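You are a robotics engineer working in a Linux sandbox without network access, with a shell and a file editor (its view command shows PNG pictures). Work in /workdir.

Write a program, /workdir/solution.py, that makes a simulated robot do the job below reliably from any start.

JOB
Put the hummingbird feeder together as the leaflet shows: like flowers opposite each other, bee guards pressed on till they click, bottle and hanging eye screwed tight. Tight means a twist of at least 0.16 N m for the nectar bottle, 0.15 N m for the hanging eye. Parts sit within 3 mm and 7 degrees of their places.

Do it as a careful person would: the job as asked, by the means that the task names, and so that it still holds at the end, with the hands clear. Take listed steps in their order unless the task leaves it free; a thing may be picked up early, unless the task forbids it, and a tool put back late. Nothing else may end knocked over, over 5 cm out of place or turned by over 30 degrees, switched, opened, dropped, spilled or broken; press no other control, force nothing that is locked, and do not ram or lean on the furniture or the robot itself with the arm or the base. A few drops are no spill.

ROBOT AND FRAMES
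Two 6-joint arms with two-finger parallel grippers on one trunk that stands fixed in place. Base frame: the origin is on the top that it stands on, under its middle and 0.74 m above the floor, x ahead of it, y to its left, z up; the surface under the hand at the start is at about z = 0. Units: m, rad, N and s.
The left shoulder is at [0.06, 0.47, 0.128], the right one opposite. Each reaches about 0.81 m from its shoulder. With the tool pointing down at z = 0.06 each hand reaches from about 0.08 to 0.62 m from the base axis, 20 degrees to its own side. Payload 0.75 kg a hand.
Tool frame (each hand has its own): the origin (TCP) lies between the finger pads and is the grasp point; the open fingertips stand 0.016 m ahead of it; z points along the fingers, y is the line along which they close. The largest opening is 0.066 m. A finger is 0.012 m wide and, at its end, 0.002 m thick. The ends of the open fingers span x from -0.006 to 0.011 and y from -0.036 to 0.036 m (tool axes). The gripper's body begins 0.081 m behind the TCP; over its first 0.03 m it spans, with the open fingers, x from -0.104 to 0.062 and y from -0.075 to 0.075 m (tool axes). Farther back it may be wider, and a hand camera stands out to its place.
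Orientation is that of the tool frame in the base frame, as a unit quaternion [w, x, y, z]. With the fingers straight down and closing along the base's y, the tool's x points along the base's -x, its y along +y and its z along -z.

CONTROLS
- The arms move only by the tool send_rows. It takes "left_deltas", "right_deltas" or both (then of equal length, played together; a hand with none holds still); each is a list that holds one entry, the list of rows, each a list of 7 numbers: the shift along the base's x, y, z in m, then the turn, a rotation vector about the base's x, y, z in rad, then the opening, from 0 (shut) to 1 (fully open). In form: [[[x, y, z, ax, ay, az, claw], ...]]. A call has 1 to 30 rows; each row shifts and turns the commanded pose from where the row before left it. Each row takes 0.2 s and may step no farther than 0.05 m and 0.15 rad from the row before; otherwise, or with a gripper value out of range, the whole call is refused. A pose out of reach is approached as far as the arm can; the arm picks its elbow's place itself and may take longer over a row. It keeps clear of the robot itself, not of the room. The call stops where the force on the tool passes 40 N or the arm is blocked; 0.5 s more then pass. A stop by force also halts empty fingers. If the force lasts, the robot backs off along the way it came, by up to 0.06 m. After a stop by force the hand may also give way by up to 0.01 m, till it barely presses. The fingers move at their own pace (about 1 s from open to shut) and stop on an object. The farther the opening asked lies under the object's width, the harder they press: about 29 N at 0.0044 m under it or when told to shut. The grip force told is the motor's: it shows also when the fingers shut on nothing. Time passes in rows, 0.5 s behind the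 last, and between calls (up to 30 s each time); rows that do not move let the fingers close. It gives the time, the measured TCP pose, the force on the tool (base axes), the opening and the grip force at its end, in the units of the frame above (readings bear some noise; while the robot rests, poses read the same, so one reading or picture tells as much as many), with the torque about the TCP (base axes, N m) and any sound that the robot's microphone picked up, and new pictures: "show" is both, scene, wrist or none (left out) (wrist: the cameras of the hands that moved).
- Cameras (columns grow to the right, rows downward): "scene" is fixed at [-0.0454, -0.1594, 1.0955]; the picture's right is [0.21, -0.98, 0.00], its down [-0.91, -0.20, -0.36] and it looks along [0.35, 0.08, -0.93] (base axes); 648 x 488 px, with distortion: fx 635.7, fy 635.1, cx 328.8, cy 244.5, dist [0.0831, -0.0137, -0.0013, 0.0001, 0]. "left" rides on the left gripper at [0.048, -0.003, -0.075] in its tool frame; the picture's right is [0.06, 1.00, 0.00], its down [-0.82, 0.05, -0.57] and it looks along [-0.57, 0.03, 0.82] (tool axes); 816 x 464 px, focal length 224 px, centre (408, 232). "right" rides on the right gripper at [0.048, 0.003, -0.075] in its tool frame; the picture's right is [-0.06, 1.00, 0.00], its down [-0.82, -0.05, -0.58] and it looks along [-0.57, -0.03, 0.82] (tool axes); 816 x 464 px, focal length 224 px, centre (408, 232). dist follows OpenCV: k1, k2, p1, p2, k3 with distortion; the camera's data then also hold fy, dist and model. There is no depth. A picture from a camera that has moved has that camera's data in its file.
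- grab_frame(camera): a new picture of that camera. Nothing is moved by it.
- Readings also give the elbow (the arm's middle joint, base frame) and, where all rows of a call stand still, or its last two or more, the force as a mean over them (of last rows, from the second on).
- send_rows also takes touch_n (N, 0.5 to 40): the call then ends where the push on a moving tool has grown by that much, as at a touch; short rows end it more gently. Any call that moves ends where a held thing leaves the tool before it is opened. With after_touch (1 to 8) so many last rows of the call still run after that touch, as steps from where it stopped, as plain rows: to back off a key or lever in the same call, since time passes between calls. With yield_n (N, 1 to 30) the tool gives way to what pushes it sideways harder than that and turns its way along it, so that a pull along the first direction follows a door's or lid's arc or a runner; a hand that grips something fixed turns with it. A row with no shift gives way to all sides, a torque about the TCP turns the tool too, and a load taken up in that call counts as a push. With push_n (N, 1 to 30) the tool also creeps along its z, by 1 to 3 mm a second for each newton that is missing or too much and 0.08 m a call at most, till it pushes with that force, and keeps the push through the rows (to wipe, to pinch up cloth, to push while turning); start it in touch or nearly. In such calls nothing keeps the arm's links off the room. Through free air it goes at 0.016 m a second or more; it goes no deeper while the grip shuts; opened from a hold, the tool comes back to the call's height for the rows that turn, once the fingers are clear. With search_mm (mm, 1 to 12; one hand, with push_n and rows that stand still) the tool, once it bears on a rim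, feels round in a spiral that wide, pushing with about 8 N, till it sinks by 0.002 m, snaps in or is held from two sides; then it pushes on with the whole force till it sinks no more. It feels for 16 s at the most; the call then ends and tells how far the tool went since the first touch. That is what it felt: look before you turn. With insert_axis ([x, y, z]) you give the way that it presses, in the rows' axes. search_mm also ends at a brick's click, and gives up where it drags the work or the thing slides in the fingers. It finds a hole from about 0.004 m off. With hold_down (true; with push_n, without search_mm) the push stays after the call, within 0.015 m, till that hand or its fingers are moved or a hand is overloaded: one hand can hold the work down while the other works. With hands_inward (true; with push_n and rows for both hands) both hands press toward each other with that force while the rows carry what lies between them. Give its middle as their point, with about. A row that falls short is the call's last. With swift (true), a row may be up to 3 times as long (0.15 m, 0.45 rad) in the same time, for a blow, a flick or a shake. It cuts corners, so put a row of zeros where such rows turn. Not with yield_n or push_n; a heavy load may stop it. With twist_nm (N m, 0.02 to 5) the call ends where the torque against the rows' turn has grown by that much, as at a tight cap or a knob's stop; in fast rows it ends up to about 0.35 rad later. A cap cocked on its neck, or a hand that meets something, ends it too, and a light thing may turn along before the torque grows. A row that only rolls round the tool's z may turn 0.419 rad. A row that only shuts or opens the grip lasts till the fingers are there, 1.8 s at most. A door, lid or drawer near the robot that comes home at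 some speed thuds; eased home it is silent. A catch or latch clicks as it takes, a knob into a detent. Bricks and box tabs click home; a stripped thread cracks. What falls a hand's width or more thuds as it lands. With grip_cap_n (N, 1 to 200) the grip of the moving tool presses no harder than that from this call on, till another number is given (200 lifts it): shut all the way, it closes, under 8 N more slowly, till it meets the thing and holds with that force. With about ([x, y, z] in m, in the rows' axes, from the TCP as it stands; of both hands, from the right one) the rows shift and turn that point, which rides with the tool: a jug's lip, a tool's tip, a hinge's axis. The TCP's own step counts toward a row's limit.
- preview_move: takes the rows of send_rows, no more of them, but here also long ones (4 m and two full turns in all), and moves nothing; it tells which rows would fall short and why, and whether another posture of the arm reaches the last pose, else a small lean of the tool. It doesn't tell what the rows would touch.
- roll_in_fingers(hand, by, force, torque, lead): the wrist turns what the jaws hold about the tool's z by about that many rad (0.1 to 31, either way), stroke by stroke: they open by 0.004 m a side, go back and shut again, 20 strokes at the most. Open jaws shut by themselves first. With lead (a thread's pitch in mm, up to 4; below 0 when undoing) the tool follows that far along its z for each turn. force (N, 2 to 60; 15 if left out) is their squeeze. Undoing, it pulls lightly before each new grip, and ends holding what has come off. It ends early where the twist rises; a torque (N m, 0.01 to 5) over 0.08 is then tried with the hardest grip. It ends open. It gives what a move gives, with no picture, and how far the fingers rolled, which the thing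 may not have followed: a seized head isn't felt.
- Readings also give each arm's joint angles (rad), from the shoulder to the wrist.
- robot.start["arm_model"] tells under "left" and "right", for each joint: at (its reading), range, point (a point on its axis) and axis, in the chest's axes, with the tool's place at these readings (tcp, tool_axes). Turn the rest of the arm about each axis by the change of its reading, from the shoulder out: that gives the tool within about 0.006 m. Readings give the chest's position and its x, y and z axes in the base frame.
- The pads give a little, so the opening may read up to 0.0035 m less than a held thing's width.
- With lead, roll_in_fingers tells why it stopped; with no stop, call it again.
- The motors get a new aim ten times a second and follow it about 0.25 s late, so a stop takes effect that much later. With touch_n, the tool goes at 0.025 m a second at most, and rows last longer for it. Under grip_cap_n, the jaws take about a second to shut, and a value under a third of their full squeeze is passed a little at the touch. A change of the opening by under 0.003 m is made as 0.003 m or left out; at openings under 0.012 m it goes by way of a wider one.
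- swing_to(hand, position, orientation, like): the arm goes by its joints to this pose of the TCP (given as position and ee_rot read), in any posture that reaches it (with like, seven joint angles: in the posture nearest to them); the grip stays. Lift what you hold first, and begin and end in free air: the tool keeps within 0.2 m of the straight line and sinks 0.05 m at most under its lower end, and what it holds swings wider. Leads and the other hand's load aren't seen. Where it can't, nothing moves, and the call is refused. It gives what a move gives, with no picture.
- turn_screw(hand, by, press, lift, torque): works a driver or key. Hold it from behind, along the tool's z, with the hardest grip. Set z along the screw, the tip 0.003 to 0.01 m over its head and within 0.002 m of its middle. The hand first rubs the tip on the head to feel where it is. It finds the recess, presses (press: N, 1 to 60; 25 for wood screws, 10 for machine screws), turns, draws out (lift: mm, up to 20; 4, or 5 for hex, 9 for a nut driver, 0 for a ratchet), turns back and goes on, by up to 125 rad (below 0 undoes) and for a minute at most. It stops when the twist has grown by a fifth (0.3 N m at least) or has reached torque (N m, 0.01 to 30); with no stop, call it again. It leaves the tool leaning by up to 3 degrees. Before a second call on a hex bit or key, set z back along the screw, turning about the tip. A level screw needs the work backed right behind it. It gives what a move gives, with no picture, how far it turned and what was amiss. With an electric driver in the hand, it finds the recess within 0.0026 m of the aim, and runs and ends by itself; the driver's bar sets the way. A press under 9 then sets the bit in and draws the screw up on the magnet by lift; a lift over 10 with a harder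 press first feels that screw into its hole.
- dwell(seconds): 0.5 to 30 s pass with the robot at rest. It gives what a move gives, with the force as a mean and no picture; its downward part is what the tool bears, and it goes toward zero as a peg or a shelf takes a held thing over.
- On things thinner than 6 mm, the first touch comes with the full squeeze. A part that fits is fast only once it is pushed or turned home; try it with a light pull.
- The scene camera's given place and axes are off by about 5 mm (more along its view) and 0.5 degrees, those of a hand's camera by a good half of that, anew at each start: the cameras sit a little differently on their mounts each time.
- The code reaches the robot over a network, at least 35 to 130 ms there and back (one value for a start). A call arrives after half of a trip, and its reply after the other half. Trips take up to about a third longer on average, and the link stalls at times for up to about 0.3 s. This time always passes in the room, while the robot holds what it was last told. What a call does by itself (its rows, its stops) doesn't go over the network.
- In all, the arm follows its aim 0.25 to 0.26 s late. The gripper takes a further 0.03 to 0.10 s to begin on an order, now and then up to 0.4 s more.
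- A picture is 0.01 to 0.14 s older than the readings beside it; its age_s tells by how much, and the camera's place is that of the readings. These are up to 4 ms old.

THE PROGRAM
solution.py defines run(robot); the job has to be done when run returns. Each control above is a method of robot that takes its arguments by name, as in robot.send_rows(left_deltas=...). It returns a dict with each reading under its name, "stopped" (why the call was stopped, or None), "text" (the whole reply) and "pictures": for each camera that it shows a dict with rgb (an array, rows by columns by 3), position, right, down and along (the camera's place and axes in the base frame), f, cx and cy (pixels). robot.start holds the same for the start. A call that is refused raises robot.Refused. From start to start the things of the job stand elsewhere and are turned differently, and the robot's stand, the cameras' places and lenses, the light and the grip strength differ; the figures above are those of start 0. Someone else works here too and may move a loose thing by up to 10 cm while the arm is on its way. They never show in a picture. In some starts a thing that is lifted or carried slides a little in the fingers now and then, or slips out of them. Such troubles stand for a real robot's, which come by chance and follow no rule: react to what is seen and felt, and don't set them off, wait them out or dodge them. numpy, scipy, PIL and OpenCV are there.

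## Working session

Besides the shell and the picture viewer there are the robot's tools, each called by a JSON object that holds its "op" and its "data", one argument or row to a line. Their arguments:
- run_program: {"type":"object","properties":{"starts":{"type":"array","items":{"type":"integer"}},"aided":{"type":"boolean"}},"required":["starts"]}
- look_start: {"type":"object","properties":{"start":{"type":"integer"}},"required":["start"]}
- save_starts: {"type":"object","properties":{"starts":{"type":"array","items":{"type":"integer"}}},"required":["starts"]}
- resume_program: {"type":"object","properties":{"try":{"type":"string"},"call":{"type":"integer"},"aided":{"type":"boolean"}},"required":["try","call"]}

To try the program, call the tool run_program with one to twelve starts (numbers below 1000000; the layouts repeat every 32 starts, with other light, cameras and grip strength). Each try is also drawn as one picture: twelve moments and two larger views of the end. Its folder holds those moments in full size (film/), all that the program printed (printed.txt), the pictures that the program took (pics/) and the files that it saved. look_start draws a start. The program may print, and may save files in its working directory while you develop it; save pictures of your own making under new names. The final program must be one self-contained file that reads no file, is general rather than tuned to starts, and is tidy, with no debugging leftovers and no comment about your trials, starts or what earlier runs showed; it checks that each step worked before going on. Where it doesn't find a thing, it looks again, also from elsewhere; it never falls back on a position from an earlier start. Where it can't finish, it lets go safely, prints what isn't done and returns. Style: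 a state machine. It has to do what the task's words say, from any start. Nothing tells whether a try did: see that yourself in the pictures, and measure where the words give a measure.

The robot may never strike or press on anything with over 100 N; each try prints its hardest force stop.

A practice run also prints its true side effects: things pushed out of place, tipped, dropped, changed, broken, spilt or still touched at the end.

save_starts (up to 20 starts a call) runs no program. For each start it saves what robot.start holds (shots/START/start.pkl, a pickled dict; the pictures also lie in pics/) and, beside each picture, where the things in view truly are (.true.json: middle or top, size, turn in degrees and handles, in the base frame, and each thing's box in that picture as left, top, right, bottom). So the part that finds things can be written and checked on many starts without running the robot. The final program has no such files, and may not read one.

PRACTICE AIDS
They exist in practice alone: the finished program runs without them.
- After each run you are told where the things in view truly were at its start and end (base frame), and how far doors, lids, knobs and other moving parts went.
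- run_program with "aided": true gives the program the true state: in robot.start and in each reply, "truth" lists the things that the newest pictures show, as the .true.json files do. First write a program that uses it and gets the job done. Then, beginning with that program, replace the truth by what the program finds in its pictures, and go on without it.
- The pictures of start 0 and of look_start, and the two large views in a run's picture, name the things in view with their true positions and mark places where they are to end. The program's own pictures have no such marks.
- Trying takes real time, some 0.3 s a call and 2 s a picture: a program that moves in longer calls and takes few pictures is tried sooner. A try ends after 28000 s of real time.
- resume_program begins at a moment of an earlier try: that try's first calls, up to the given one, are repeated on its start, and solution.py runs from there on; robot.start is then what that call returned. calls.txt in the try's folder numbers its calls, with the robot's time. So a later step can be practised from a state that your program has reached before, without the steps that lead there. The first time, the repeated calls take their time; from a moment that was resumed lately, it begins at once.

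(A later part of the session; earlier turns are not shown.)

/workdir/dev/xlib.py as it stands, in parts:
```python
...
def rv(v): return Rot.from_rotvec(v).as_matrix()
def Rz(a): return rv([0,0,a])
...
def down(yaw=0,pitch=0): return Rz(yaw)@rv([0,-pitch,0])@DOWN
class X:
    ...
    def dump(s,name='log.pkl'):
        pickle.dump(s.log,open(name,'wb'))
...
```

{"op": "run_program", "data": {
  "starts": [0],
  "aided": true
}}

```text
start 0: the program ran to its end; ended at 43 s after 24 calls; force stops 2, the hardest at 48 N; side effects: none; picture: runs/004_start0/film.png
truly, at the start (base frame, m): feeder base middle [0.303, -0.023, 0.028], turned 95.0 degrees; perch ring middle [0.296, 0.344, 0.006], turned -104.0 degrees; white flower middle [0.1, -0.079, 0.006], turned -7.0 degrees; pink flower middle [0.45, 0.114, 0.006], turned -123.0 degrees; white flower middle [0.344, -0.413, 0.006], turned 137.0 degrees; pink flower middle [0.477, -0.026, 0.006], turned 4.0 degrees; ant moat middle [0.531, -0.397, 0.009], turned -66.0 degrees; bee guard middle [0.414, -0.079, 0.007], turned 69.0 degrees; bee guard middle [0.495, -0.284, 0.007], turned 37.0 degrees; bee guard middle [0.334, -0.278, 0.007], turned 136.0 degrees; bee guard middle [0.338, -0.324, 0.007], turned -41.0 degrees; nectar bottle middle [0.192, -0.298, 0.029], turned 150.0 degrees; hanging eye middle [0.362, 0.102, 0.008], turned -105.0 degrees; bottle holder middle [0.435, -0.19, 0.009], turned -90.0 degrees; leaflet middle [0.629, 0.007, 0.133], turned -89.0 degrees
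truly, at the end (base frame, m): feeder base middle [0.347, 0.095, 0.028], turned 96.0 degrees; perch ring middle [0.296, 0.344, 0.006], turned -104.0 degrees; white flower middle [0.1, -0.079, 0.006], turned -7.0 degrees; pink flower middle [0.45, 0.114, 0.006], turned -123.0 degrees; white flower middle [0.344, -0.413, 0.006], turned 137.0 degrees; pink flower middle [0.477, -0.026, 0.006], turned 4.0 degrees; ant moat middle [0.531, -0.397, 0.009], turned -66.0 degrees; bee guard middle [0.414, -0.079, 0.007], turned 69.0 degrees; bee guard middle [0.495, -0.284, 0.007], turned 37.0 degrees; bee guard middle [0.334, -0.278, 0.007], turned 136.0 degrees; bee guard middle [0.338, -0.324, 0.007], turned -41.0 degrees; nectar bottle middle [0.192, -0.298, 0.029], turned 150.0 degrees; hanging eye middle [0.403, 0.165, 0.008], turned -146.0 degrees; bottle holder middle [0.435, -0.19, 0.009], turned -90.0 degrees
3] w 0.066 g 0.1 stop None q [1.037, 0.318, 0.0, 1.775, 0.017, 0.948, 1.016]
 right t 23.4 p [0.3206 0.0182 0.0474] err [-49.4 -81.8 -52.6] rerr [ 4.7  -2.29  0.11] F [-9.5, -20.8, -0.4] T [0.34, -0.09, -0.03] w 0.066 g 0.0 stop None q [1.079, 0.723, 0.0, 1.073, 0.003, 1.255, 1.075]
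 right t 25.2 p [0.3335 0.0384 0.0439] err [-46.5 -61.6   8.9] rerr [10.67 -4.93  0.69] F [-4.9, -8.3, 0.1] T [0.43, -0.04, 0.05] w 0.066 g 0.1 stop stopped in row 4 (right hand): the force on the tool passed its limit at 40 N (the readings are from after the stop); the commanded pose is now the measured one q [1.072, 0.733, 0.0, 1.079, 0.017, 1.124, 1.054]
 right t 26.9 p [0.3339 0.0405 0.122 ] err [-46.1 -59.5  -8. ] rerr [ 9.29 -4.13  0.8 ] F [-3.3, -5.0, -8.3] T [0.34, -0.12, -0.03] w 0.066 g 0.1 stop None q [1.073, 0.73, 0.0, 0.817, 0.016, 1.417, 1.058]
 right t 30.1 p [ 0.3054 -0.358   0.1177] err [-44.6 -58.   17.7] rerr [11.37 -4.59  0.57] F [11.2, 5.7, -0.6] T [-0.01, -0.33, -0.06] w 0.066 g 0.1 stop None q [0.304, -0.307, 0.0, 2.286, 0.194, 1.035, 0.204]
 right t 31.5 p [ 0.3059 -0.3585  0.0594] err [-44.1 -58.5  24.4] rerr [11.83 -5.74  0.8 ] F [0.9, 1.3, 7.8] T [-0.14, 0.32, 0.05] w 0.066 g 0.0 stop None q [0.3, -0.206, 0.0, 2.419, 0.239, 0.785, 0.127]
 right t 33.2 p [ 0.3024 -0.4689  0.0536] err [-47.6 -58.9  18.6] rerr [11.94 -4.71  0.69] F [0.1, 1.1, -4.1] T [-0.2, -0.27, -0.04] w 0.066 g 0.0 stop None q [-0.175, -0.215, 0.0, 2.452, 0.286, 0.883, -0.368]
 right t 35.2 p [ 0.4809 -0.4571  0.0636] err [-49.1 -60.1  18.6] rerr [11.94 -4.94  0.57] F [-14.7, 0.0, -1.6] T [-0.01, -0.26, -0.1] w 0.066 g 0.0 stop None q [-0.072, 0.281, 0.0, 1.78, 0.251, 1.023, -0.208]
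 right t 37.4 p [ 0.3926 -0.2514  0.0535] err [-47.4 -61.4   8.5] rerr [11.13 -3.79  0.46] F [9.7, 4.2, -2.4] T [-0.06, 0.31, 0.02] w 0.066 g 0.0 stop None q [0.511, 0.188, 0.0, 1.955, 0.185, 0.853, 0.393]
 right t 39.1 p [ 0.3558 -0.3072  0.1334] err [-44.2 -57.2  13.4] rerr [11.71 -4.36  0.46] F [11.6, 6.7, -0.2] T [0.14, -0.19, -0.09] w 0.066 g 0.0 stop None q [0.41, -0.113, 0.0, 2.04, 0.18, 1.072, 0.326]
 right t 41.1 p [ 0.1966 -0.3591  0.1221] err [-43.4 -59.1  22.1] rerr [11.94 -5.05  0.57] F [11.4, 4.7, 2.3] T [0.2, -0.22, -0.01] w 0.066 g 0.0 stop None q [0.527, -0.716, 0.0, 2.545, 0.15, 1.134, 0.466]
 left t 43.2 p [0.3197 0.3439 0.0891] err [-0.3 -0.1  9.1] rerr [-0.92 -0.    0.23] F [1.3, -1.4, 7.5] T [0.19, 0.24, -0.02] w 0.066 g 0.0 stop None q [0.449, -0.11, 0.0, 2.182, 0.005, 1.073, 0.449]
```

```bash
cd /workdir/runs/004_start0; ls . pics film; cat printed.txt | cut -c1-330 | head -50; cat calls.txt | cut -c1-200 | head -30
```

```text
.:
calls.txt
film
film.png
log.pkl
pics
printed.txt
solution.py

film:
00_0s.png
01_6s.png
02_11s.png
03_11s.png
04_16s.png
05_22s.png
06_27s.png
07_33s.png
08_39s.png
09_39s.png
10_41s.png
11_43s.png

pics:
000_left.json
000_left.png
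000_right.json
000_right.png
000_scene.json
000_scene.png
002_right.json
002_right.png
003_right.json
003_right.png
005_right.json
005_right.png
006_right.json
006_right.png
007_right.json
007_right.png
009_right.json
009_right.png
010_right.json
010_right.png
015_right.json
015_right.png
016_right.json
016_right.png
019_right.json
019_right.png
023_right.json
023_right.png
024_right.json
024_right.png
026_right.json
026_right.png
027_right.json
027_right.png
030_right.json
030_right.png
030_scene.json
030_scene.png
031_left.json
031_left.png
<class 'list'> [{'name': 'feeder base', 'centre': [0.303, -0.023, 0.028], 'size': [0.152, 0.152, 0.055], 'yaw': 95.0, 'tilt': 0, 'foot_top_z': [0.0, 0.055]}, {'name': 'perch ring', 'centre': [0.296, 0.344, 0.006], 'size': [0.2, 0.2, 0.012], 'yaw': -104.0, 'tilt': 0, 'foot_top_z': [0.0, 0.012]}, {'name': 'white flower', 'centre':
['Refused', 'start']
 left t 2.0 p [0.3026 0.3468 0.2546] err [ 2.6 -3.2  4.6] rerr [-0.57  0.46  0.  ] F [10.4, -5.7, 6.1] T [-0.2, -0.27, 0.02] w 0.066 g 0.0 stop None q [0.466, -0.276, 0.0, 1.775, 0.005, 1.656, 0.464]
 right t 4.4 p [ 0.529  -0.102   0.2271] err [-1.  -2.  -2.9] rerr [-0.06  0.41  0.22] F [-9.2, -8.6, -3.9] T [-0.13, 0.3, -0.09] w 0.066 g 0.0 stop None q [0.777, 0.686, 0.0, 0.611, -0.339, 1.484, 0.74]
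 right t 6.1 p [ 0.4694 -0.1015  0.11  ] err [ -0.6  -1.5 -20. ] rerr [-1.45  1.21  0.1 ] F [12.5, 14.8, -1.1] T [0.01, 0.1, -0.02] w 0.066 g 0.1 stop None q [0.866, 0.511, 0.0, 1.306, -0.429, 1.059, 1.019]
 right t 7.8 p [ 0.5074 -0.0393  0.186 ] err [-22.6 -39.3 -44. ] rerr [-0.72  0.41  0.05] F [-9.6, -11.5, -2.4] T [0.18, -0.23, 0.06] w 0.066 g 0.0 stop None q [0.887, 0.935, 0.0, 0.284, -0.382, 1.602, 0.808]
 right t 9.6 p [ 0.4464 -0.0413  0.07  ] err [-23.6 -41.3 -60. ] rerr [-1.92  1.21  0.1 ] F [12.7, 20.0, -1.2] T [-0.2, 0.23, -0.14] w 0.066 g 0.0 stop None q [0.976, 0.681, 0.0, 1.148, -0.461, 1.103, 1.131]
 right t 11.1 p [0.4764 0.0084 0.1383] err [-53.6 -91.6 -91.7] rerr [-0.36 -0.06  0.03] F [-5.9, -10.1, 0.5] T [0.19, -0.22, 0.12] w 0.066 g 0.1 stop None q [0.981, 1.035, 0.0, 0.255, -0.414, 1.562, 0.922]
 right t 12.8 p [0.4142 0.006  0.0226] err [ -55.8  -94.  -107.4] rerr [-1.28  0.52 -0.09] F [12.1, 22.3, -1.1] T [-0.1, 0.16, -0.18] w 0.066 g 0.1 stop None q [1.075, 0.822, 0.0, 1.054, -0.497, 1.093, 1.264]
t: 12.8
left_position: [0.3009, 0.3491, 0.2542]
left_ee_rot: [-0.008, -0.001, 1.0, 0.002]
left_wrist_force: [7.2, -3.3, 1.2]
left_mean force: [6.91, -4.09, 1.7]
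left_ft_torque: [-0.05, -0.11, -0.01]
left_gripper_width: 0.066
left_grip_force: 0.0
left_joint angles: [0.461, -0.283, 0.0, 1.782, 0.005, 1.658, 0.463]
left_elbow: [0.0362, 0.4818, 0.433]
right_position: [0.4142, 0.006, 0.0226]
right_ee_rot: [0.243, -0.002, 0.97, -0.011]
right_wrist_force: [12.1, 22.3, -1.1]
right_mean force: [12.47, 22.45, -1.77]
right_ft_torque: [-0.1, 0.16, -0.18]
right_gripper_width: 0.066
right_grip_force: 0.1
right_joint angles: [1.075, 0.822, 0.0, 1.054, -0.497, 1.093, 1.264]
right_elbow: [0.1841, -0.2412, 0.2888]
right joints allow a turn about the tool's z of: [1.745, -4.189]
chest position: [-0.0001, 0.0002, 0.1277]
chest axes: [[1.0, 0.0, 0.0], [0.0, 1.0, 0.0], [0.0, 0.0, 1.0]]
dict_keys(['stopped', 'text', 't', 'left_position', 'left_ee_rot', 'left_wrist_force', 'left_mean force', 'left_ft_torque', 'left_gripper_width', 'left_grip_force', 'left_joint angles', 'left_elbow', 'right_position', 'right_ee_rot', 'right_wrist_force', 'right_mean force', 'right_ft_torque', 'right_gripper_width', 'right_grip_f
[{'name': 'feeder base', 'centre': [0.303, -0.023, 0.028], 'size': [0.152, 0.152, 0.055], 'yaw': 95.0, 'tilt': 0, 'foot_top_z': [0.0, 0.055]}, {'name': 'perch ring', 'centre': [0.296, 0.344, 0.006], 'size': [0.2, 0.2, 0.012], 'yaw': -104.0, 'tilt': 0, 'foot_top_z': [0.0, 0.012]}, {'name': 'white flower', 'centre': [0.1, -0.079, 
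 right t 15.1 p [ 0.2463 -0.1104  0.1021] err [-53.7 -90.4 -97.9] rerr [-0.92  0.   -0.34] F [8.1, 13.0, -2.2] T [0.26, -0.23, 0.06] w 0.066 g 0.1 stop None q [1.096, 0.23, 0.0, 1.696, -0.005, 1.229, 1.101]
 right t 16.3 p [ 0.2461 -0.1106  0.1021] err [-53.9 -90.6 -97.9] rerr [-0.92  0.11 -0.34] F [7.7, 13.4, -2.7] T [0.24, -0.19, 0.02] w 0.066 g 0.0 stop None q [1.096, 0.23, 0.0, 1.696, -0.005, 1.229, 1.101]
 right t 17.5 p [ 0.2459 -0.1109  0.1021] err [-54.1 -90.9 -97.9] rerr [-0.92  0.11 -0.34] F [6.2, 13.8, -0.5] T [0.1, -0.14, 0.03] w 0.066 g 0.0 stop None q [1.096, 0.23, 0.0, 1.698, -0.005, 1.229, 1.101]
 right t 18.8 p [ 0.2456 -0.1111  0.1018] err [-54.4 -91.1 -98.2] rerr [-0.92  0.11 -0.34] F [7.3, 12.3, -1.4] T [0.07, -0.14, -0.01] w 0.066 g 0.0 stop None q [1.096, 0.229, 0.0, 1.7, -0.005, 1.229, 1.101]
 right t 20.4 p [ 0.2509 -0.0999  0.0469] err [-49.1 -79.9 -53.1] rerr [ 4.47 -2.06  0.11] F [-2.5, -4.2, -0.2] T [0.38, -0.16, 0.0] w 0.066 g 0.0 stop stopped in row 5 (right hand): the force on the tool passed its limit at 48 N (the readings are from after the stop); the commanded pose is now the measured one q [1.093, 0.284, 
 right t 21.6 p [ 0.2772 -0.0979  0.0464] err [-52.8 -77.9 -43.6] rerr [ 5.39 -2.41  0.57] F [-9.6, -10.6, 9.2] T [0.02, 0.38, 0.03] w 0.066 g 0.1 stop None q [1.037, 0.318, 0.0, 1.775, 0.017, 0.948, 1.016]
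 right t 23.4 p [0.3206 0.0182 0.0474] err [-49.4 -81.8 -52.6] rerr [ 4.7  -2.29  0.11] F [-9.5, -20.8, -0.4] T [0.34, -0.09, -0.03] w 0.066 g 0.0 stop None q [1.079, 0.723, 0.0, 1.073, 0.003, 1.255, 1.075]
 right t 25.2 p [0.3335 0.0384 0.0439] err [-46.5 -61.6   8.9] rerr [10.67 -4.93  0.69] F [-4.9, -8.3, 0.1] T [0.43, -0.04, 0.05] w 0.066 g 0.1 stop stopped in row 4 (right hand): the force on the tool passed its limit at 40 N (the readings are from after the stop); the commanded pose is now the measured one q [1.072, 0.733, 0.0
 right t 26.9 p [0.3339 0.0405 0.122 ] err [-46.1 -59.5  -8. ] rerr [ 9.29 -4.13  0.8 ] F [-3.3, -5.0, -8.3] T [0.34, -0.12, -0.03] w 0.066 g 0.1 stop None q [1.073, 0.73, 0.0, 0.817, 0.016, 1.417, 1.058]
 right t 30.1 p [ 0.3054 -0.358   0.1177] err [-44.6 -58.   17.7] rerr [11.37 -4.59  0.57] F [11.2, 5.7, -0.6] T [-0.01, -0.33, -0.06] w 0.066 g 0.1 stop None q [0.304, -0.307, 0.0, 2.286, 0.194, 1.035, 0.204]
 right t 31.5 p [ 0.3059 -0.3585  0.0594] err [-44.1 -58.5  24.4] rerr [11.83 -5.74  0.8 ] F [0.9, 1.3, 7.8] T [-0.14, 0.32, 0.05] w 0.066 g 0.0 stop None q [0.3, -0.206, 0.0, 2.419, 0.239, 0.785, 0.127]
 right t 33.2 p [ 0.3024 -0.4689  0.0536] err [-47.6 -58.9  18.6] rerr [11.94 -4.71  0.69] F [0.1, 1.1, -4.1] T [-0.2, -0.27, -0.04] w 0.066 g 0.0 stop None q [-0.175, -0.215, 0.0, 2.452, 0.286, 0.883, -0.368]
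 right t 35.2 p [ 0.4809 -0.4571  0.0636] err [-49.1 -60.1  18.6] rerr [11.94 -4.94  0.57] F [-14.7, 0.0, -1.6] T [-0.01, -0.26, -0.1] w 0.066 g 0.0 stop None q [-0.072, 0.281, 0.0, 1.78, 0.251, 1.023, -0.208]
 right t 37.4 p [ 0.3926 -0.2514  0.0535] err [-47.4 -61.4   8.5] rerr [11.13 -3.79  0.46] F [9.7, 4.2, -2.4] T [-0.06, 0.31, 0.02] w 0.066 g 0.0 stop None q [0.511, 0.188, 0.0, 1.955, 0.185, 0.853, 0.393]
 right t 39.1 p [ 0.3558 -0.3072  0.1334] err [-44.2 -57.2  13.4] rerr [11.71 -4.36  0.46] F [11.6, 6.7, -0.2] T [0.14, -0.19, -0.09] w 0.066 g 0.0 stop None q [0.41, -0.113, 0.0, 2.04, 0.18, 1.072, 0.326]
 right t 41.1 p [ 0.1966 -0.3591  0.1221] err [-43.4 -59.1  22.1] rerr [11.94 -5.05  0.57] F [11.4, 4.7, 2.3] T [0.2, -0.22, -0.01] w 0.066 g 0.0 stop None q [0.527, -0.716, 0.0, 2.545, 0.15, 1.134, 0.466]
 left t 43.2 p [0.3197 0.3439 0.0891] err [-0.3 -0.1  9.1] rerr [-0.92 -0.    0.23] F [1.3, -1.4, 7.5] T [0.19, 0.24, -0.02] w 0.066 g 0.0 stop None q [0.449, -0.11, 0.0, 2.182, 0.005, 1.073, 0.449]
1 2.0 s send_rows
2 4.4 s send_rows
3 6.1 s send_rows
4 7.8 s send_rows
5 9.6 s send_rows
6 11.1 s send_rows
7 12.8 s send_rows
8 15.1 s send_rows
9 16.3 s send_rows
10 17.5 s send_rows
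11 18.8 s send_rows
12 20.4 s send_rows
13 21.6 s send_rows
14 23.4 s send_rows
15 25.2 s send_rows
16 26.9 s send_rows
17 30.1 s send_rows
18 31.5 s send_rows
19 33.2 s send_rows
20 35.2 s send_rows
21 37.4 s send_rows
22 39.1 s send_rows
23 41.1 s send_rows
24 43.2 s send_rows
```

```bash
cd /workdir/runs/004_start0; python3 -c "
import cv2,numpy as np
ims=[cv2.imread(f'pics/{n}_right.png')[::-1,::-1] for n in ('002','003','005','006')]
cv2.imwrite('/workdir/tmp/a.png',np.vstack([np.hstack(ims[:2]),np.hstack(ims[2:])]))
"
```

```text
(no output)
```

View /workdir/tmp/a.png

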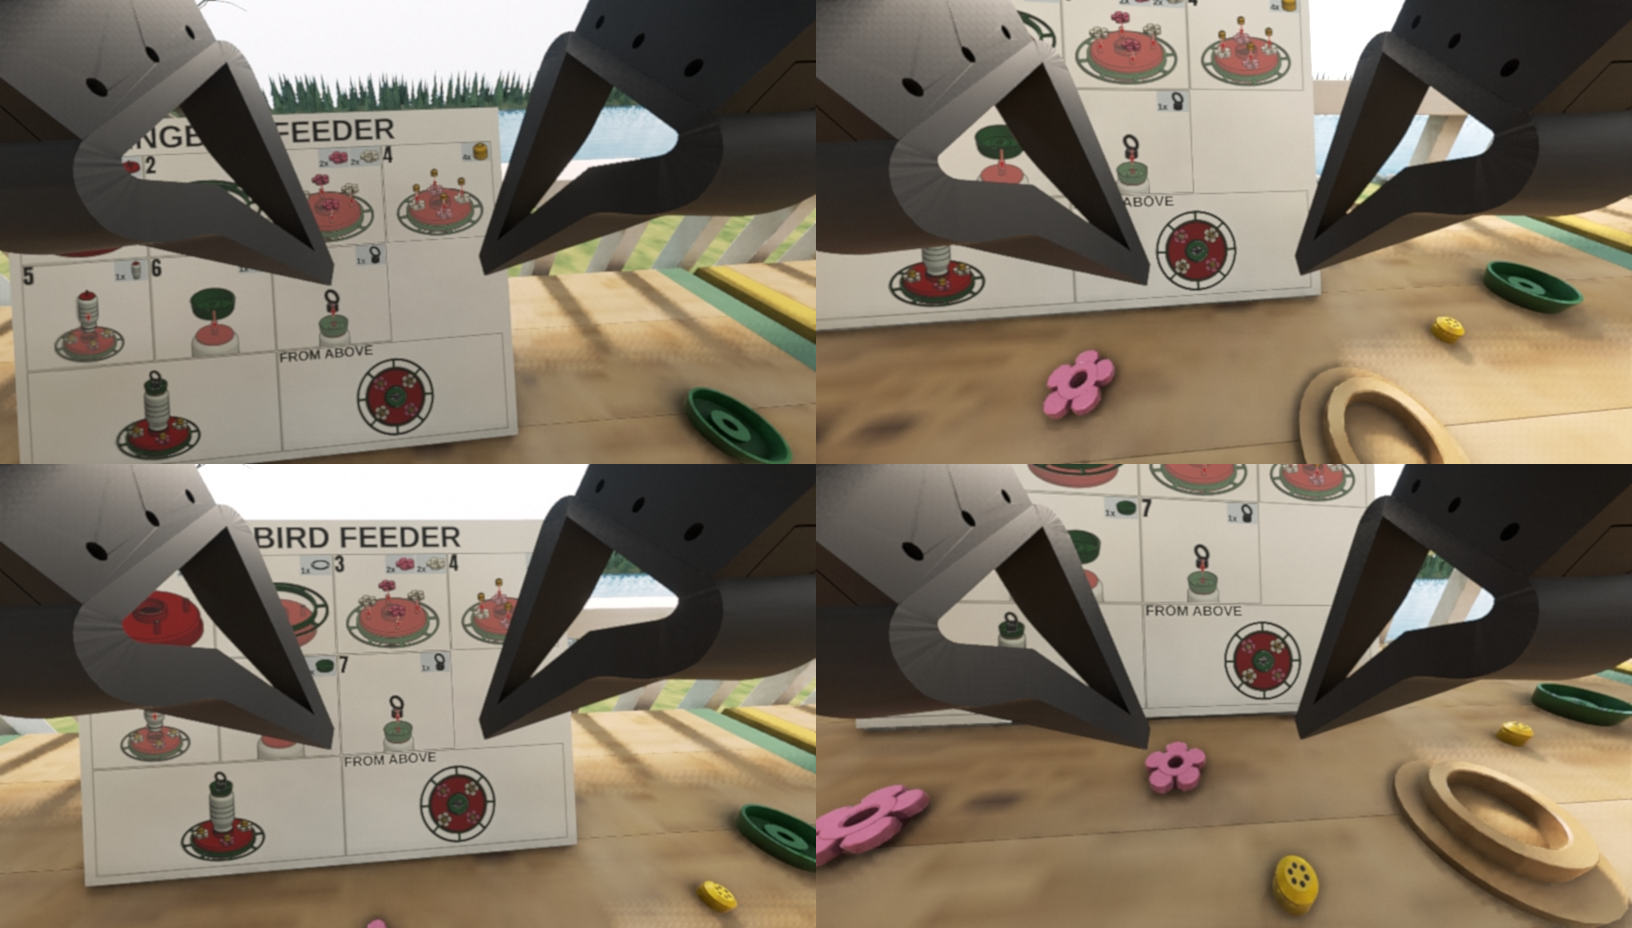

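View /workdir/runs/004_start0/film.png

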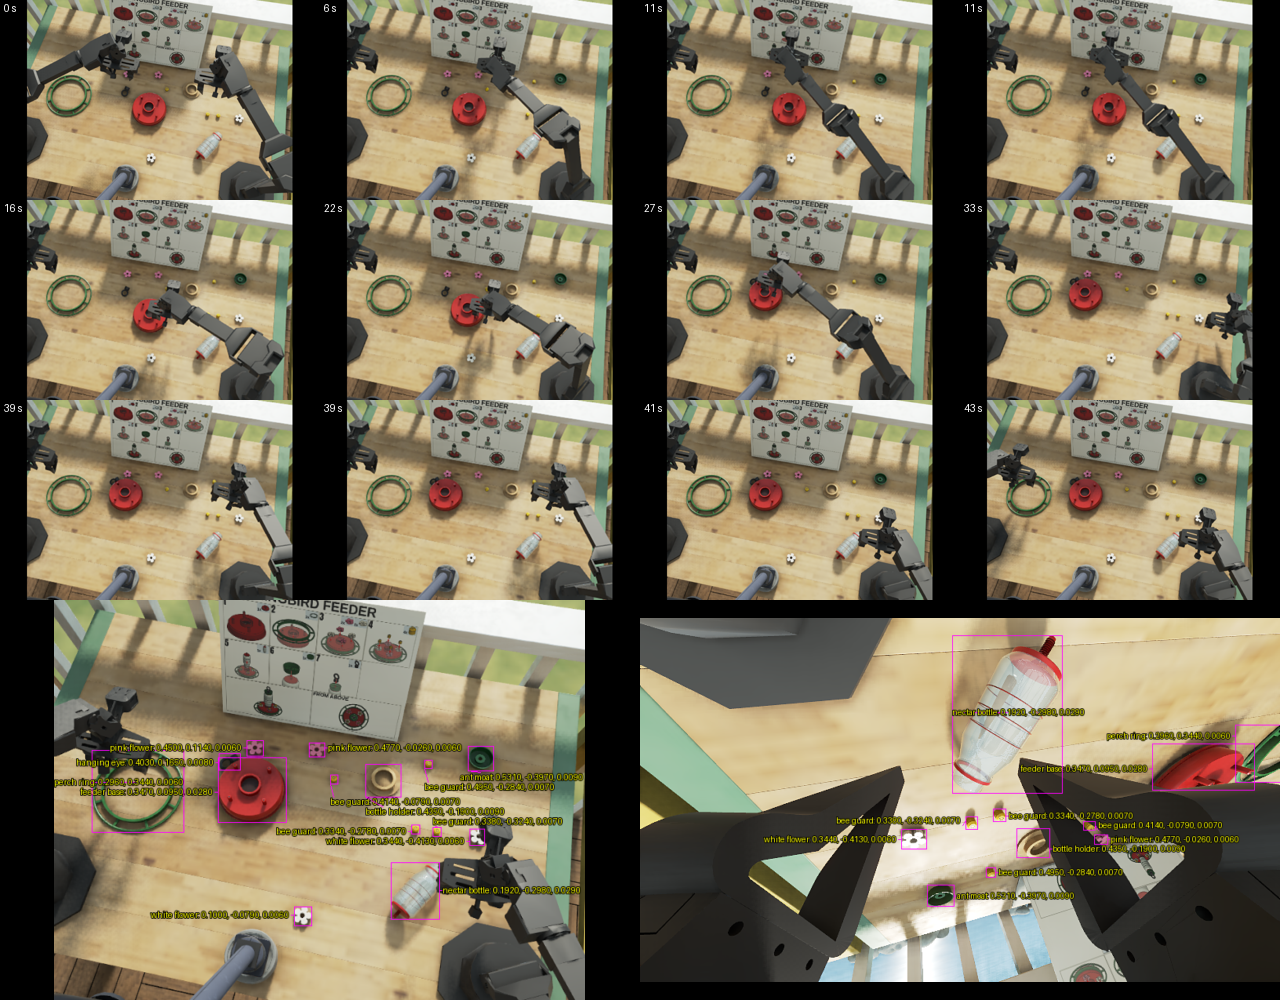

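```bash
cd /workdir
cat >> dev/xlib.py <<'E'
def Ry(a): return rv([0,a,0])
SH={'left':np.array([0.06,0.47,0.128]),'right':np.array([0.06,-0.47,0.128])}
SG={'left':-1,'right':1}
L1=math.hypot(0.05955,0.3); A1=math.atan2(0.05955,0.3); L2=0.3; L3=0.1997
LIM=np.array([[-3.054,3.054],[-1.815,1.2217],[0.035,3.106],[-3.054,3.054],[-1.8326,2.199],[-3.054,3.054]])
def fk(h,q):
    s=SG[h]; B=Rz(s*q[0]); a=q[1]+A1; b=q[1]+q[2]
    w=SH[h]+B@np.array([L1*math.sin(a)+L2*math.sin(b),0,L1*math.cos(a)+L2*math.cos(b)])
    R=B@Ry(b)@Rz(s*q[3])@Ry(q[4])@Rz(s*q[5])
    return w+L3*R[:,2],R
def ik(h,p,R,near=None):
    s=SG[h]; w=np.asarray(p)-L3*R[:,2]-SH[h]; az=math.atan2(w[1],w[0]); r=math.hypot(w[0],w[1]); d=math.hypot(r,w[2])
    if d>L1+L2-0.002: return None
    g=math.atan2(r,w[2]); a=g-math.acos((L1*L1+d*d-L2*L2)/(2*L1*d)); b=g+math.acos((L2*L2+d*d-L1*L1)/(2*L2*d))
    M=(Rz(az)@Ry(b)).T@R; out=[]
    for f in (1,-1):
        q5=math.atan2(f*M[1,2],f*M[0,2]); q6=f*math.acos(np.clip(M[2,2],-1,1)); q7=math.atan2(f*M[2,1],-f*M[2,0])
        out.append(np.array([s*az,a-A1,b-a+A1,s*q5,q6,s*q7]))
    ref=np.array([0,0,0,0,1,0]) if near is None else near
    return min(out,key=lambda q:abs(q[3]-ref[3])+abs(q[4]-ref[4]))
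def q6(r,h): q=r[h+'_joint angles']; return np.array(q[:2]+q[3:])
E
cat > dev/e2.py <<'E'
def run(robot):
    x=X(robot); rec=[]
    def go(h,p,R,tag='',**kw):
        p=np.array(p,float)
        q=ik(h,p,R)
        if q is None: print('unreachable',p); return
        r=x.go(h,p,R,**kw)
        if r['stopped']: x.cmd[h]=(x.p(h),x.R(h)); print(r['stopped'])
        e=(q6(r,h)-q)*1000
        print(tag,h,'cmd',p,'err',((x.p(h)-p)*1000).round(1),'qerr',e.round(0),'F',r[h+'_wrist_force'])
        rec.append(dict(tag=tag,h=h,cp=p,cR=R,r=r))
    go('left',[0.3,0.35,0.25],down())
    h='right'
    c=np.array([0.3,-0.1,0.12])
    go(h,c,down(0.9))
    for ax in range(3):
        for v in (2,4,6,8,10,14,18,22,20,18,16,14,12,10,6,2,-2,-6,-10,0):
            d=np.zeros(3); d[ax]=v/1000
            go(h,c+d,down(0.9),'ax%d'%ax)
    B=np.array([0.303,-0.023,0])
    for yaw in (0.2,1.0,1.8):
        for z,o in ((0.16,0.03),(0.09,0.03),(0.085,-0.02)):
            go(h,B+Rz(yaw)@[o,0,z],down(yaw),'base',show='wrist',hold=2)
    for p,t in (([0.27,-0.07,0.08],0.6),([0.25,-0.1,0.08],0.9),([0.3,-0.08,0.1],0.9)):
        go(h,p,down(0.9,t),'side',show='wrist',hold=2)
    go(h,[0.3,-0.25,0.15],down())
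    for p in ([0.335,-0.3,0.04],[0.35,-0.413,0.04],[0.531,-0.397,0.05],[0.435,-0.19,0.05]):
        go(h,np.array(p)+[0,0,0.05],down()); go(h,p,down(),'part',show='wrist',hold=2); go(h,np.array(p)+[0,0,0.05],down())
    go(h,[0.25,-0.3,0.15],down())
    for yaw in (1.05,-0.52):
        go(h,np.array([0.192,-0.298,0.11])+Rz(yaw)@[0.04,0,0],down(yaw),'bottle',show='wrist',hold=2)
    go(h,[0.3,-0.3,0.25],down())
    h='left'
    for yaw in (-0.26,-1.05,-1.83):
        go(h,[0.362,0.102,0.08],down(yaw)); go(h,np.array([0.362,0.102,0.045])+Rz(yaw)@[0.01,0,0],down(yaw),'eye',show='wrist',hold=2); go(h,[0.362,0.102,0.08],down(yaw))
    go(h,[0.34,0.344,0.12],down(),'ring',show='wrist',hold=2)
    go(h,[0.39,0.344,0.04],down(),'ring',show='wrist',hold=2)
    go(h,[0.25,0.344,0.04],down(),'ring',show='wrist',hold=2)
    go(h,[0.3,0.3,0.2],down())
    go(h,[0.53,0.16,0.2],down(-0.2,0.6),'leaf',show='wrist',hold=2)
    for op in (0.8,0.6,0.4,0.25,0.12,0):
        go(h,[0.36,0.3,0.12],down(),'op',op=op,show='wrist',hold=6)
    pickle.dump(rec,open('rec.pkl','wb'))
E
cat dev/xlib.py dev/e2.py > solution.py
```

```text
(no output)
```

{"op": "run_program", "data": {
  "starts": [0],
  "aided": true
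}}

```text
start 0: the program ran to its end; ended at 134 s after 111 calls; force stops 0; side effects: none; picture: runs/005_start0/film.png
truly, at the start (base frame, m): feeder base middle [0.303, -0.023, 0.028], turned 95.0 degrees; perch ring middle [0.296, 0.344, 0.006], turned -104.0 degrees; white flower middle [0.1, -0.079, 0.006], turned -7.0 degrees; pink flower middle [0.45, 0.114, 0.006], turned -123.0 degrees; white flower middle [0.344, -0.413, 0.006], turned 137.0 degrees; pink flower middle [0.477, -0.026, 0.006], turned 4.0 degrees; ant moat middle [0.531, -0.397, 0.009], turned -66.0 degrees; bee guard middle [0.414, -0.079, 0.007], turned 69.0 degrees; bee guard middle [0.495, -0.284, 0.007], turned 37.0 degrees; bee guard middle [0.334, -0.278, 0.007], turned 136.0 degrees; bee guard middle [0.338, -0.324, 0.007], turned -41.0 degrees; nectar bottle middle [0.192, -0.298, 0.029], turned 150.0 degrees; hanging eye middle [0.362, 0.102, 0.008], turned -105.0 degrees; bottle holder middle [0.435, -0.19, 0.009], turned -90.0 degrees; leaflet middle [0.629, 0.007, 0.133], turned -89.0 degrees
truly, at the end (base frame, m): feeder base middle [0.254, 0.042, 0.028], turned 72.0 degrees; perch ring middle [0.296, 0.344, 0.006], turned -104.0 degrees; white flower middle [0.1, -0.079, 0.006], turned -7.0 degrees; pink flower middle [0.45, 0.114, 0.006], turned -123.0 degrees; white flower middle [0.344, -0.413, 0.006], turned 137.0 degrees; pink flower middle [0.477, -0.026, 0.006], turned 4.0 degrees; ant moat middle [0.531, -0.397, 0.009], turned -66.0 degrees; bee guard middle [0.414, -0.079, 0.007], turned 69.0 degrees; bee guard middle [0.495, -0.284, 0.007], turned 37.0 degrees; bee guard middle [0.334, -0.278, 0.007], turned 136.0 degrees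; bee guard middle [0.338, -0.324, 0.007], turned -41.0 degrees; nectar bottle middle [0.192, -0.298, 0.029], turned 150.0 degrees; hanging eye middle [0.362, 0.102, 0.008], turned -105.0 degrees; leaflet middle [0.629, 0.007, 0.133], turned -89.0 degrees; bottle holder middle [0.435, -0.19, 0.009], turned -90.0 degrees
2.   359.   -92. -1222.  -376.  1975.] F [-6.0, 12.4, -3.9]
bottle right cmd [ 0.2267 -0.3179  0.11  ] err [-171.6  255.3   -0.7] qerr [ 1227.   537.  -321. -1042.   -73.   721.] F [6.0, -11.6, -0.7]
 right cmd [ 0.3  -0.3   0.25] err [-174.5  259.2  -16.8] qerr [ 986.   41.  240. -668. -936.  265.] F [-1.5, 1.4, -7.2]
 left cmd [0.362 0.102 0.08 ] err [-3.8  7.1  5.5] qerr [ -8. -32.  35.  10.  -4. -11.] F [-10.4, 12.4, -1.8]
eye left cmd [0.3717 0.0994 0.045 ] err [-2.5  2.   8.5] qerr [ -3. -29.  22.  10.  -6.  -6.] F [-1.5, 1.0, 4.8]
 left cmd [0.362 0.102 0.08 ] err [ -3.    6.3 -16.1] qerr [ -8.  17.  30.  10. -14. -13.] F [-0.4, 1.1, -8.6]
 left cmd [0.362 0.102 0.08 ] err [-4.1  4.2 -8.7] qerr [-8. 13.  7. 19. 17. -5.] F [-3.2, 2.4, -5.9]
eye left cmd [0.367  0.0933 0.045 ] err [-2.   4.6  7. ] qerr [-11. -18.   7.  19.  21. -12.] F [-6.5, 8.5, 1.3]
 left cmd [0.362 0.102 0.08 ] err [ -4.1   4.  -14.5] qerr [-8. 27.  7. 19. 12. -9.] F [2.0, -0.9, -8.0]
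 left cmd [0.362 0.102 0.08 ] err [-4.4  4.5 -8.1] qerr [-10.  25. -12.  23.  43.  -9.] F [-3.5, 5.0, -5.3]
eye left cmd [0.3594 0.0923 0.045 ] err [-0.5  3.1  9. ] qerr [-12. -10. -17.  23.  42. -19.] F [2.2, -2.5, 5.3]
 left cmd [0.362 0.102 0.08 ] err [ -5.2   5.7 -15.6] qerr [-10.  38.  -5.  23.  38. -12.] F [-2.0, 1.0, -8.0]
ring left cmd [0.34  0.344 0.12 ] err [-0.1  0.   3.2] qerr [ -9.  -2. -10.  16.  16. -23.] F [13.0, -6.4, -1.2]
ring left cmd [0.39  0.344 0.04 ] err [-6.2  3.5  8.5] qerr [-11. -39.  20.  16.  15. -23.] F [-12.1, 3.4, 1.6]
ring left cmd [0.25  0.344 0.04 ] err [-0.9  2.9  6.3] qerr [-19. -22.  -5.  14.  32. -27.] F [12.2, -5.5, -2.2]
 left cmd [0.3 0.3 0.2] err [-4.2  4.4  5.8] qerr [-10. -28.   8.  10.  11. -12.] F [-8.3, 6.6, -5.7]
leaf left cmd [0.53 0.16 0.2 ] err [-3.1  3.8  3.3] qerr [ -8. -15.  11.  21.   8. -20.] F [-13.8, 9.2, -3.7]
op left cmd [0.36 0.3  0.12] err [ 0.9 -0.1  1.6] qerr [ -6.   4. -11.  10.  13.  -6.] F [11.5, -7.4, -0.7]
op left cmd [0.36 0.3  0.12] err [-0.8  0.8  1.7] qerr [ -8.   4. -10.  10.  22.  -6.] F [7.1, -2.9, -3.0]
op left cmd [0.36 0.3  0.12] err [-0.7  1.2  1.6] qerr [ -8.   2.  -8.  10.  18. -17.] F [12.1, -6.6, 0.4]
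op left cmd [0.36 0.3  0.12] err [-0.9  1.2  1.7] qerr [-10.  -0.  -8.  10.  18. -17.] F [9.1, -5.8, -0.7]
op left cmd [0.36 0.3  0.12] err [-0.9  1.2  1.7] qerr [-10.  -0.  -6.  12.  17. -17.] F [10.7, -5.2, 0.1]
op left cmd [0.36 0.3  0.12] err [-1.6  1.9  2.4] qerr [-10.  -1.  -6.  12.  22. -17.] F [1.9, -1.5, -4.6]
```

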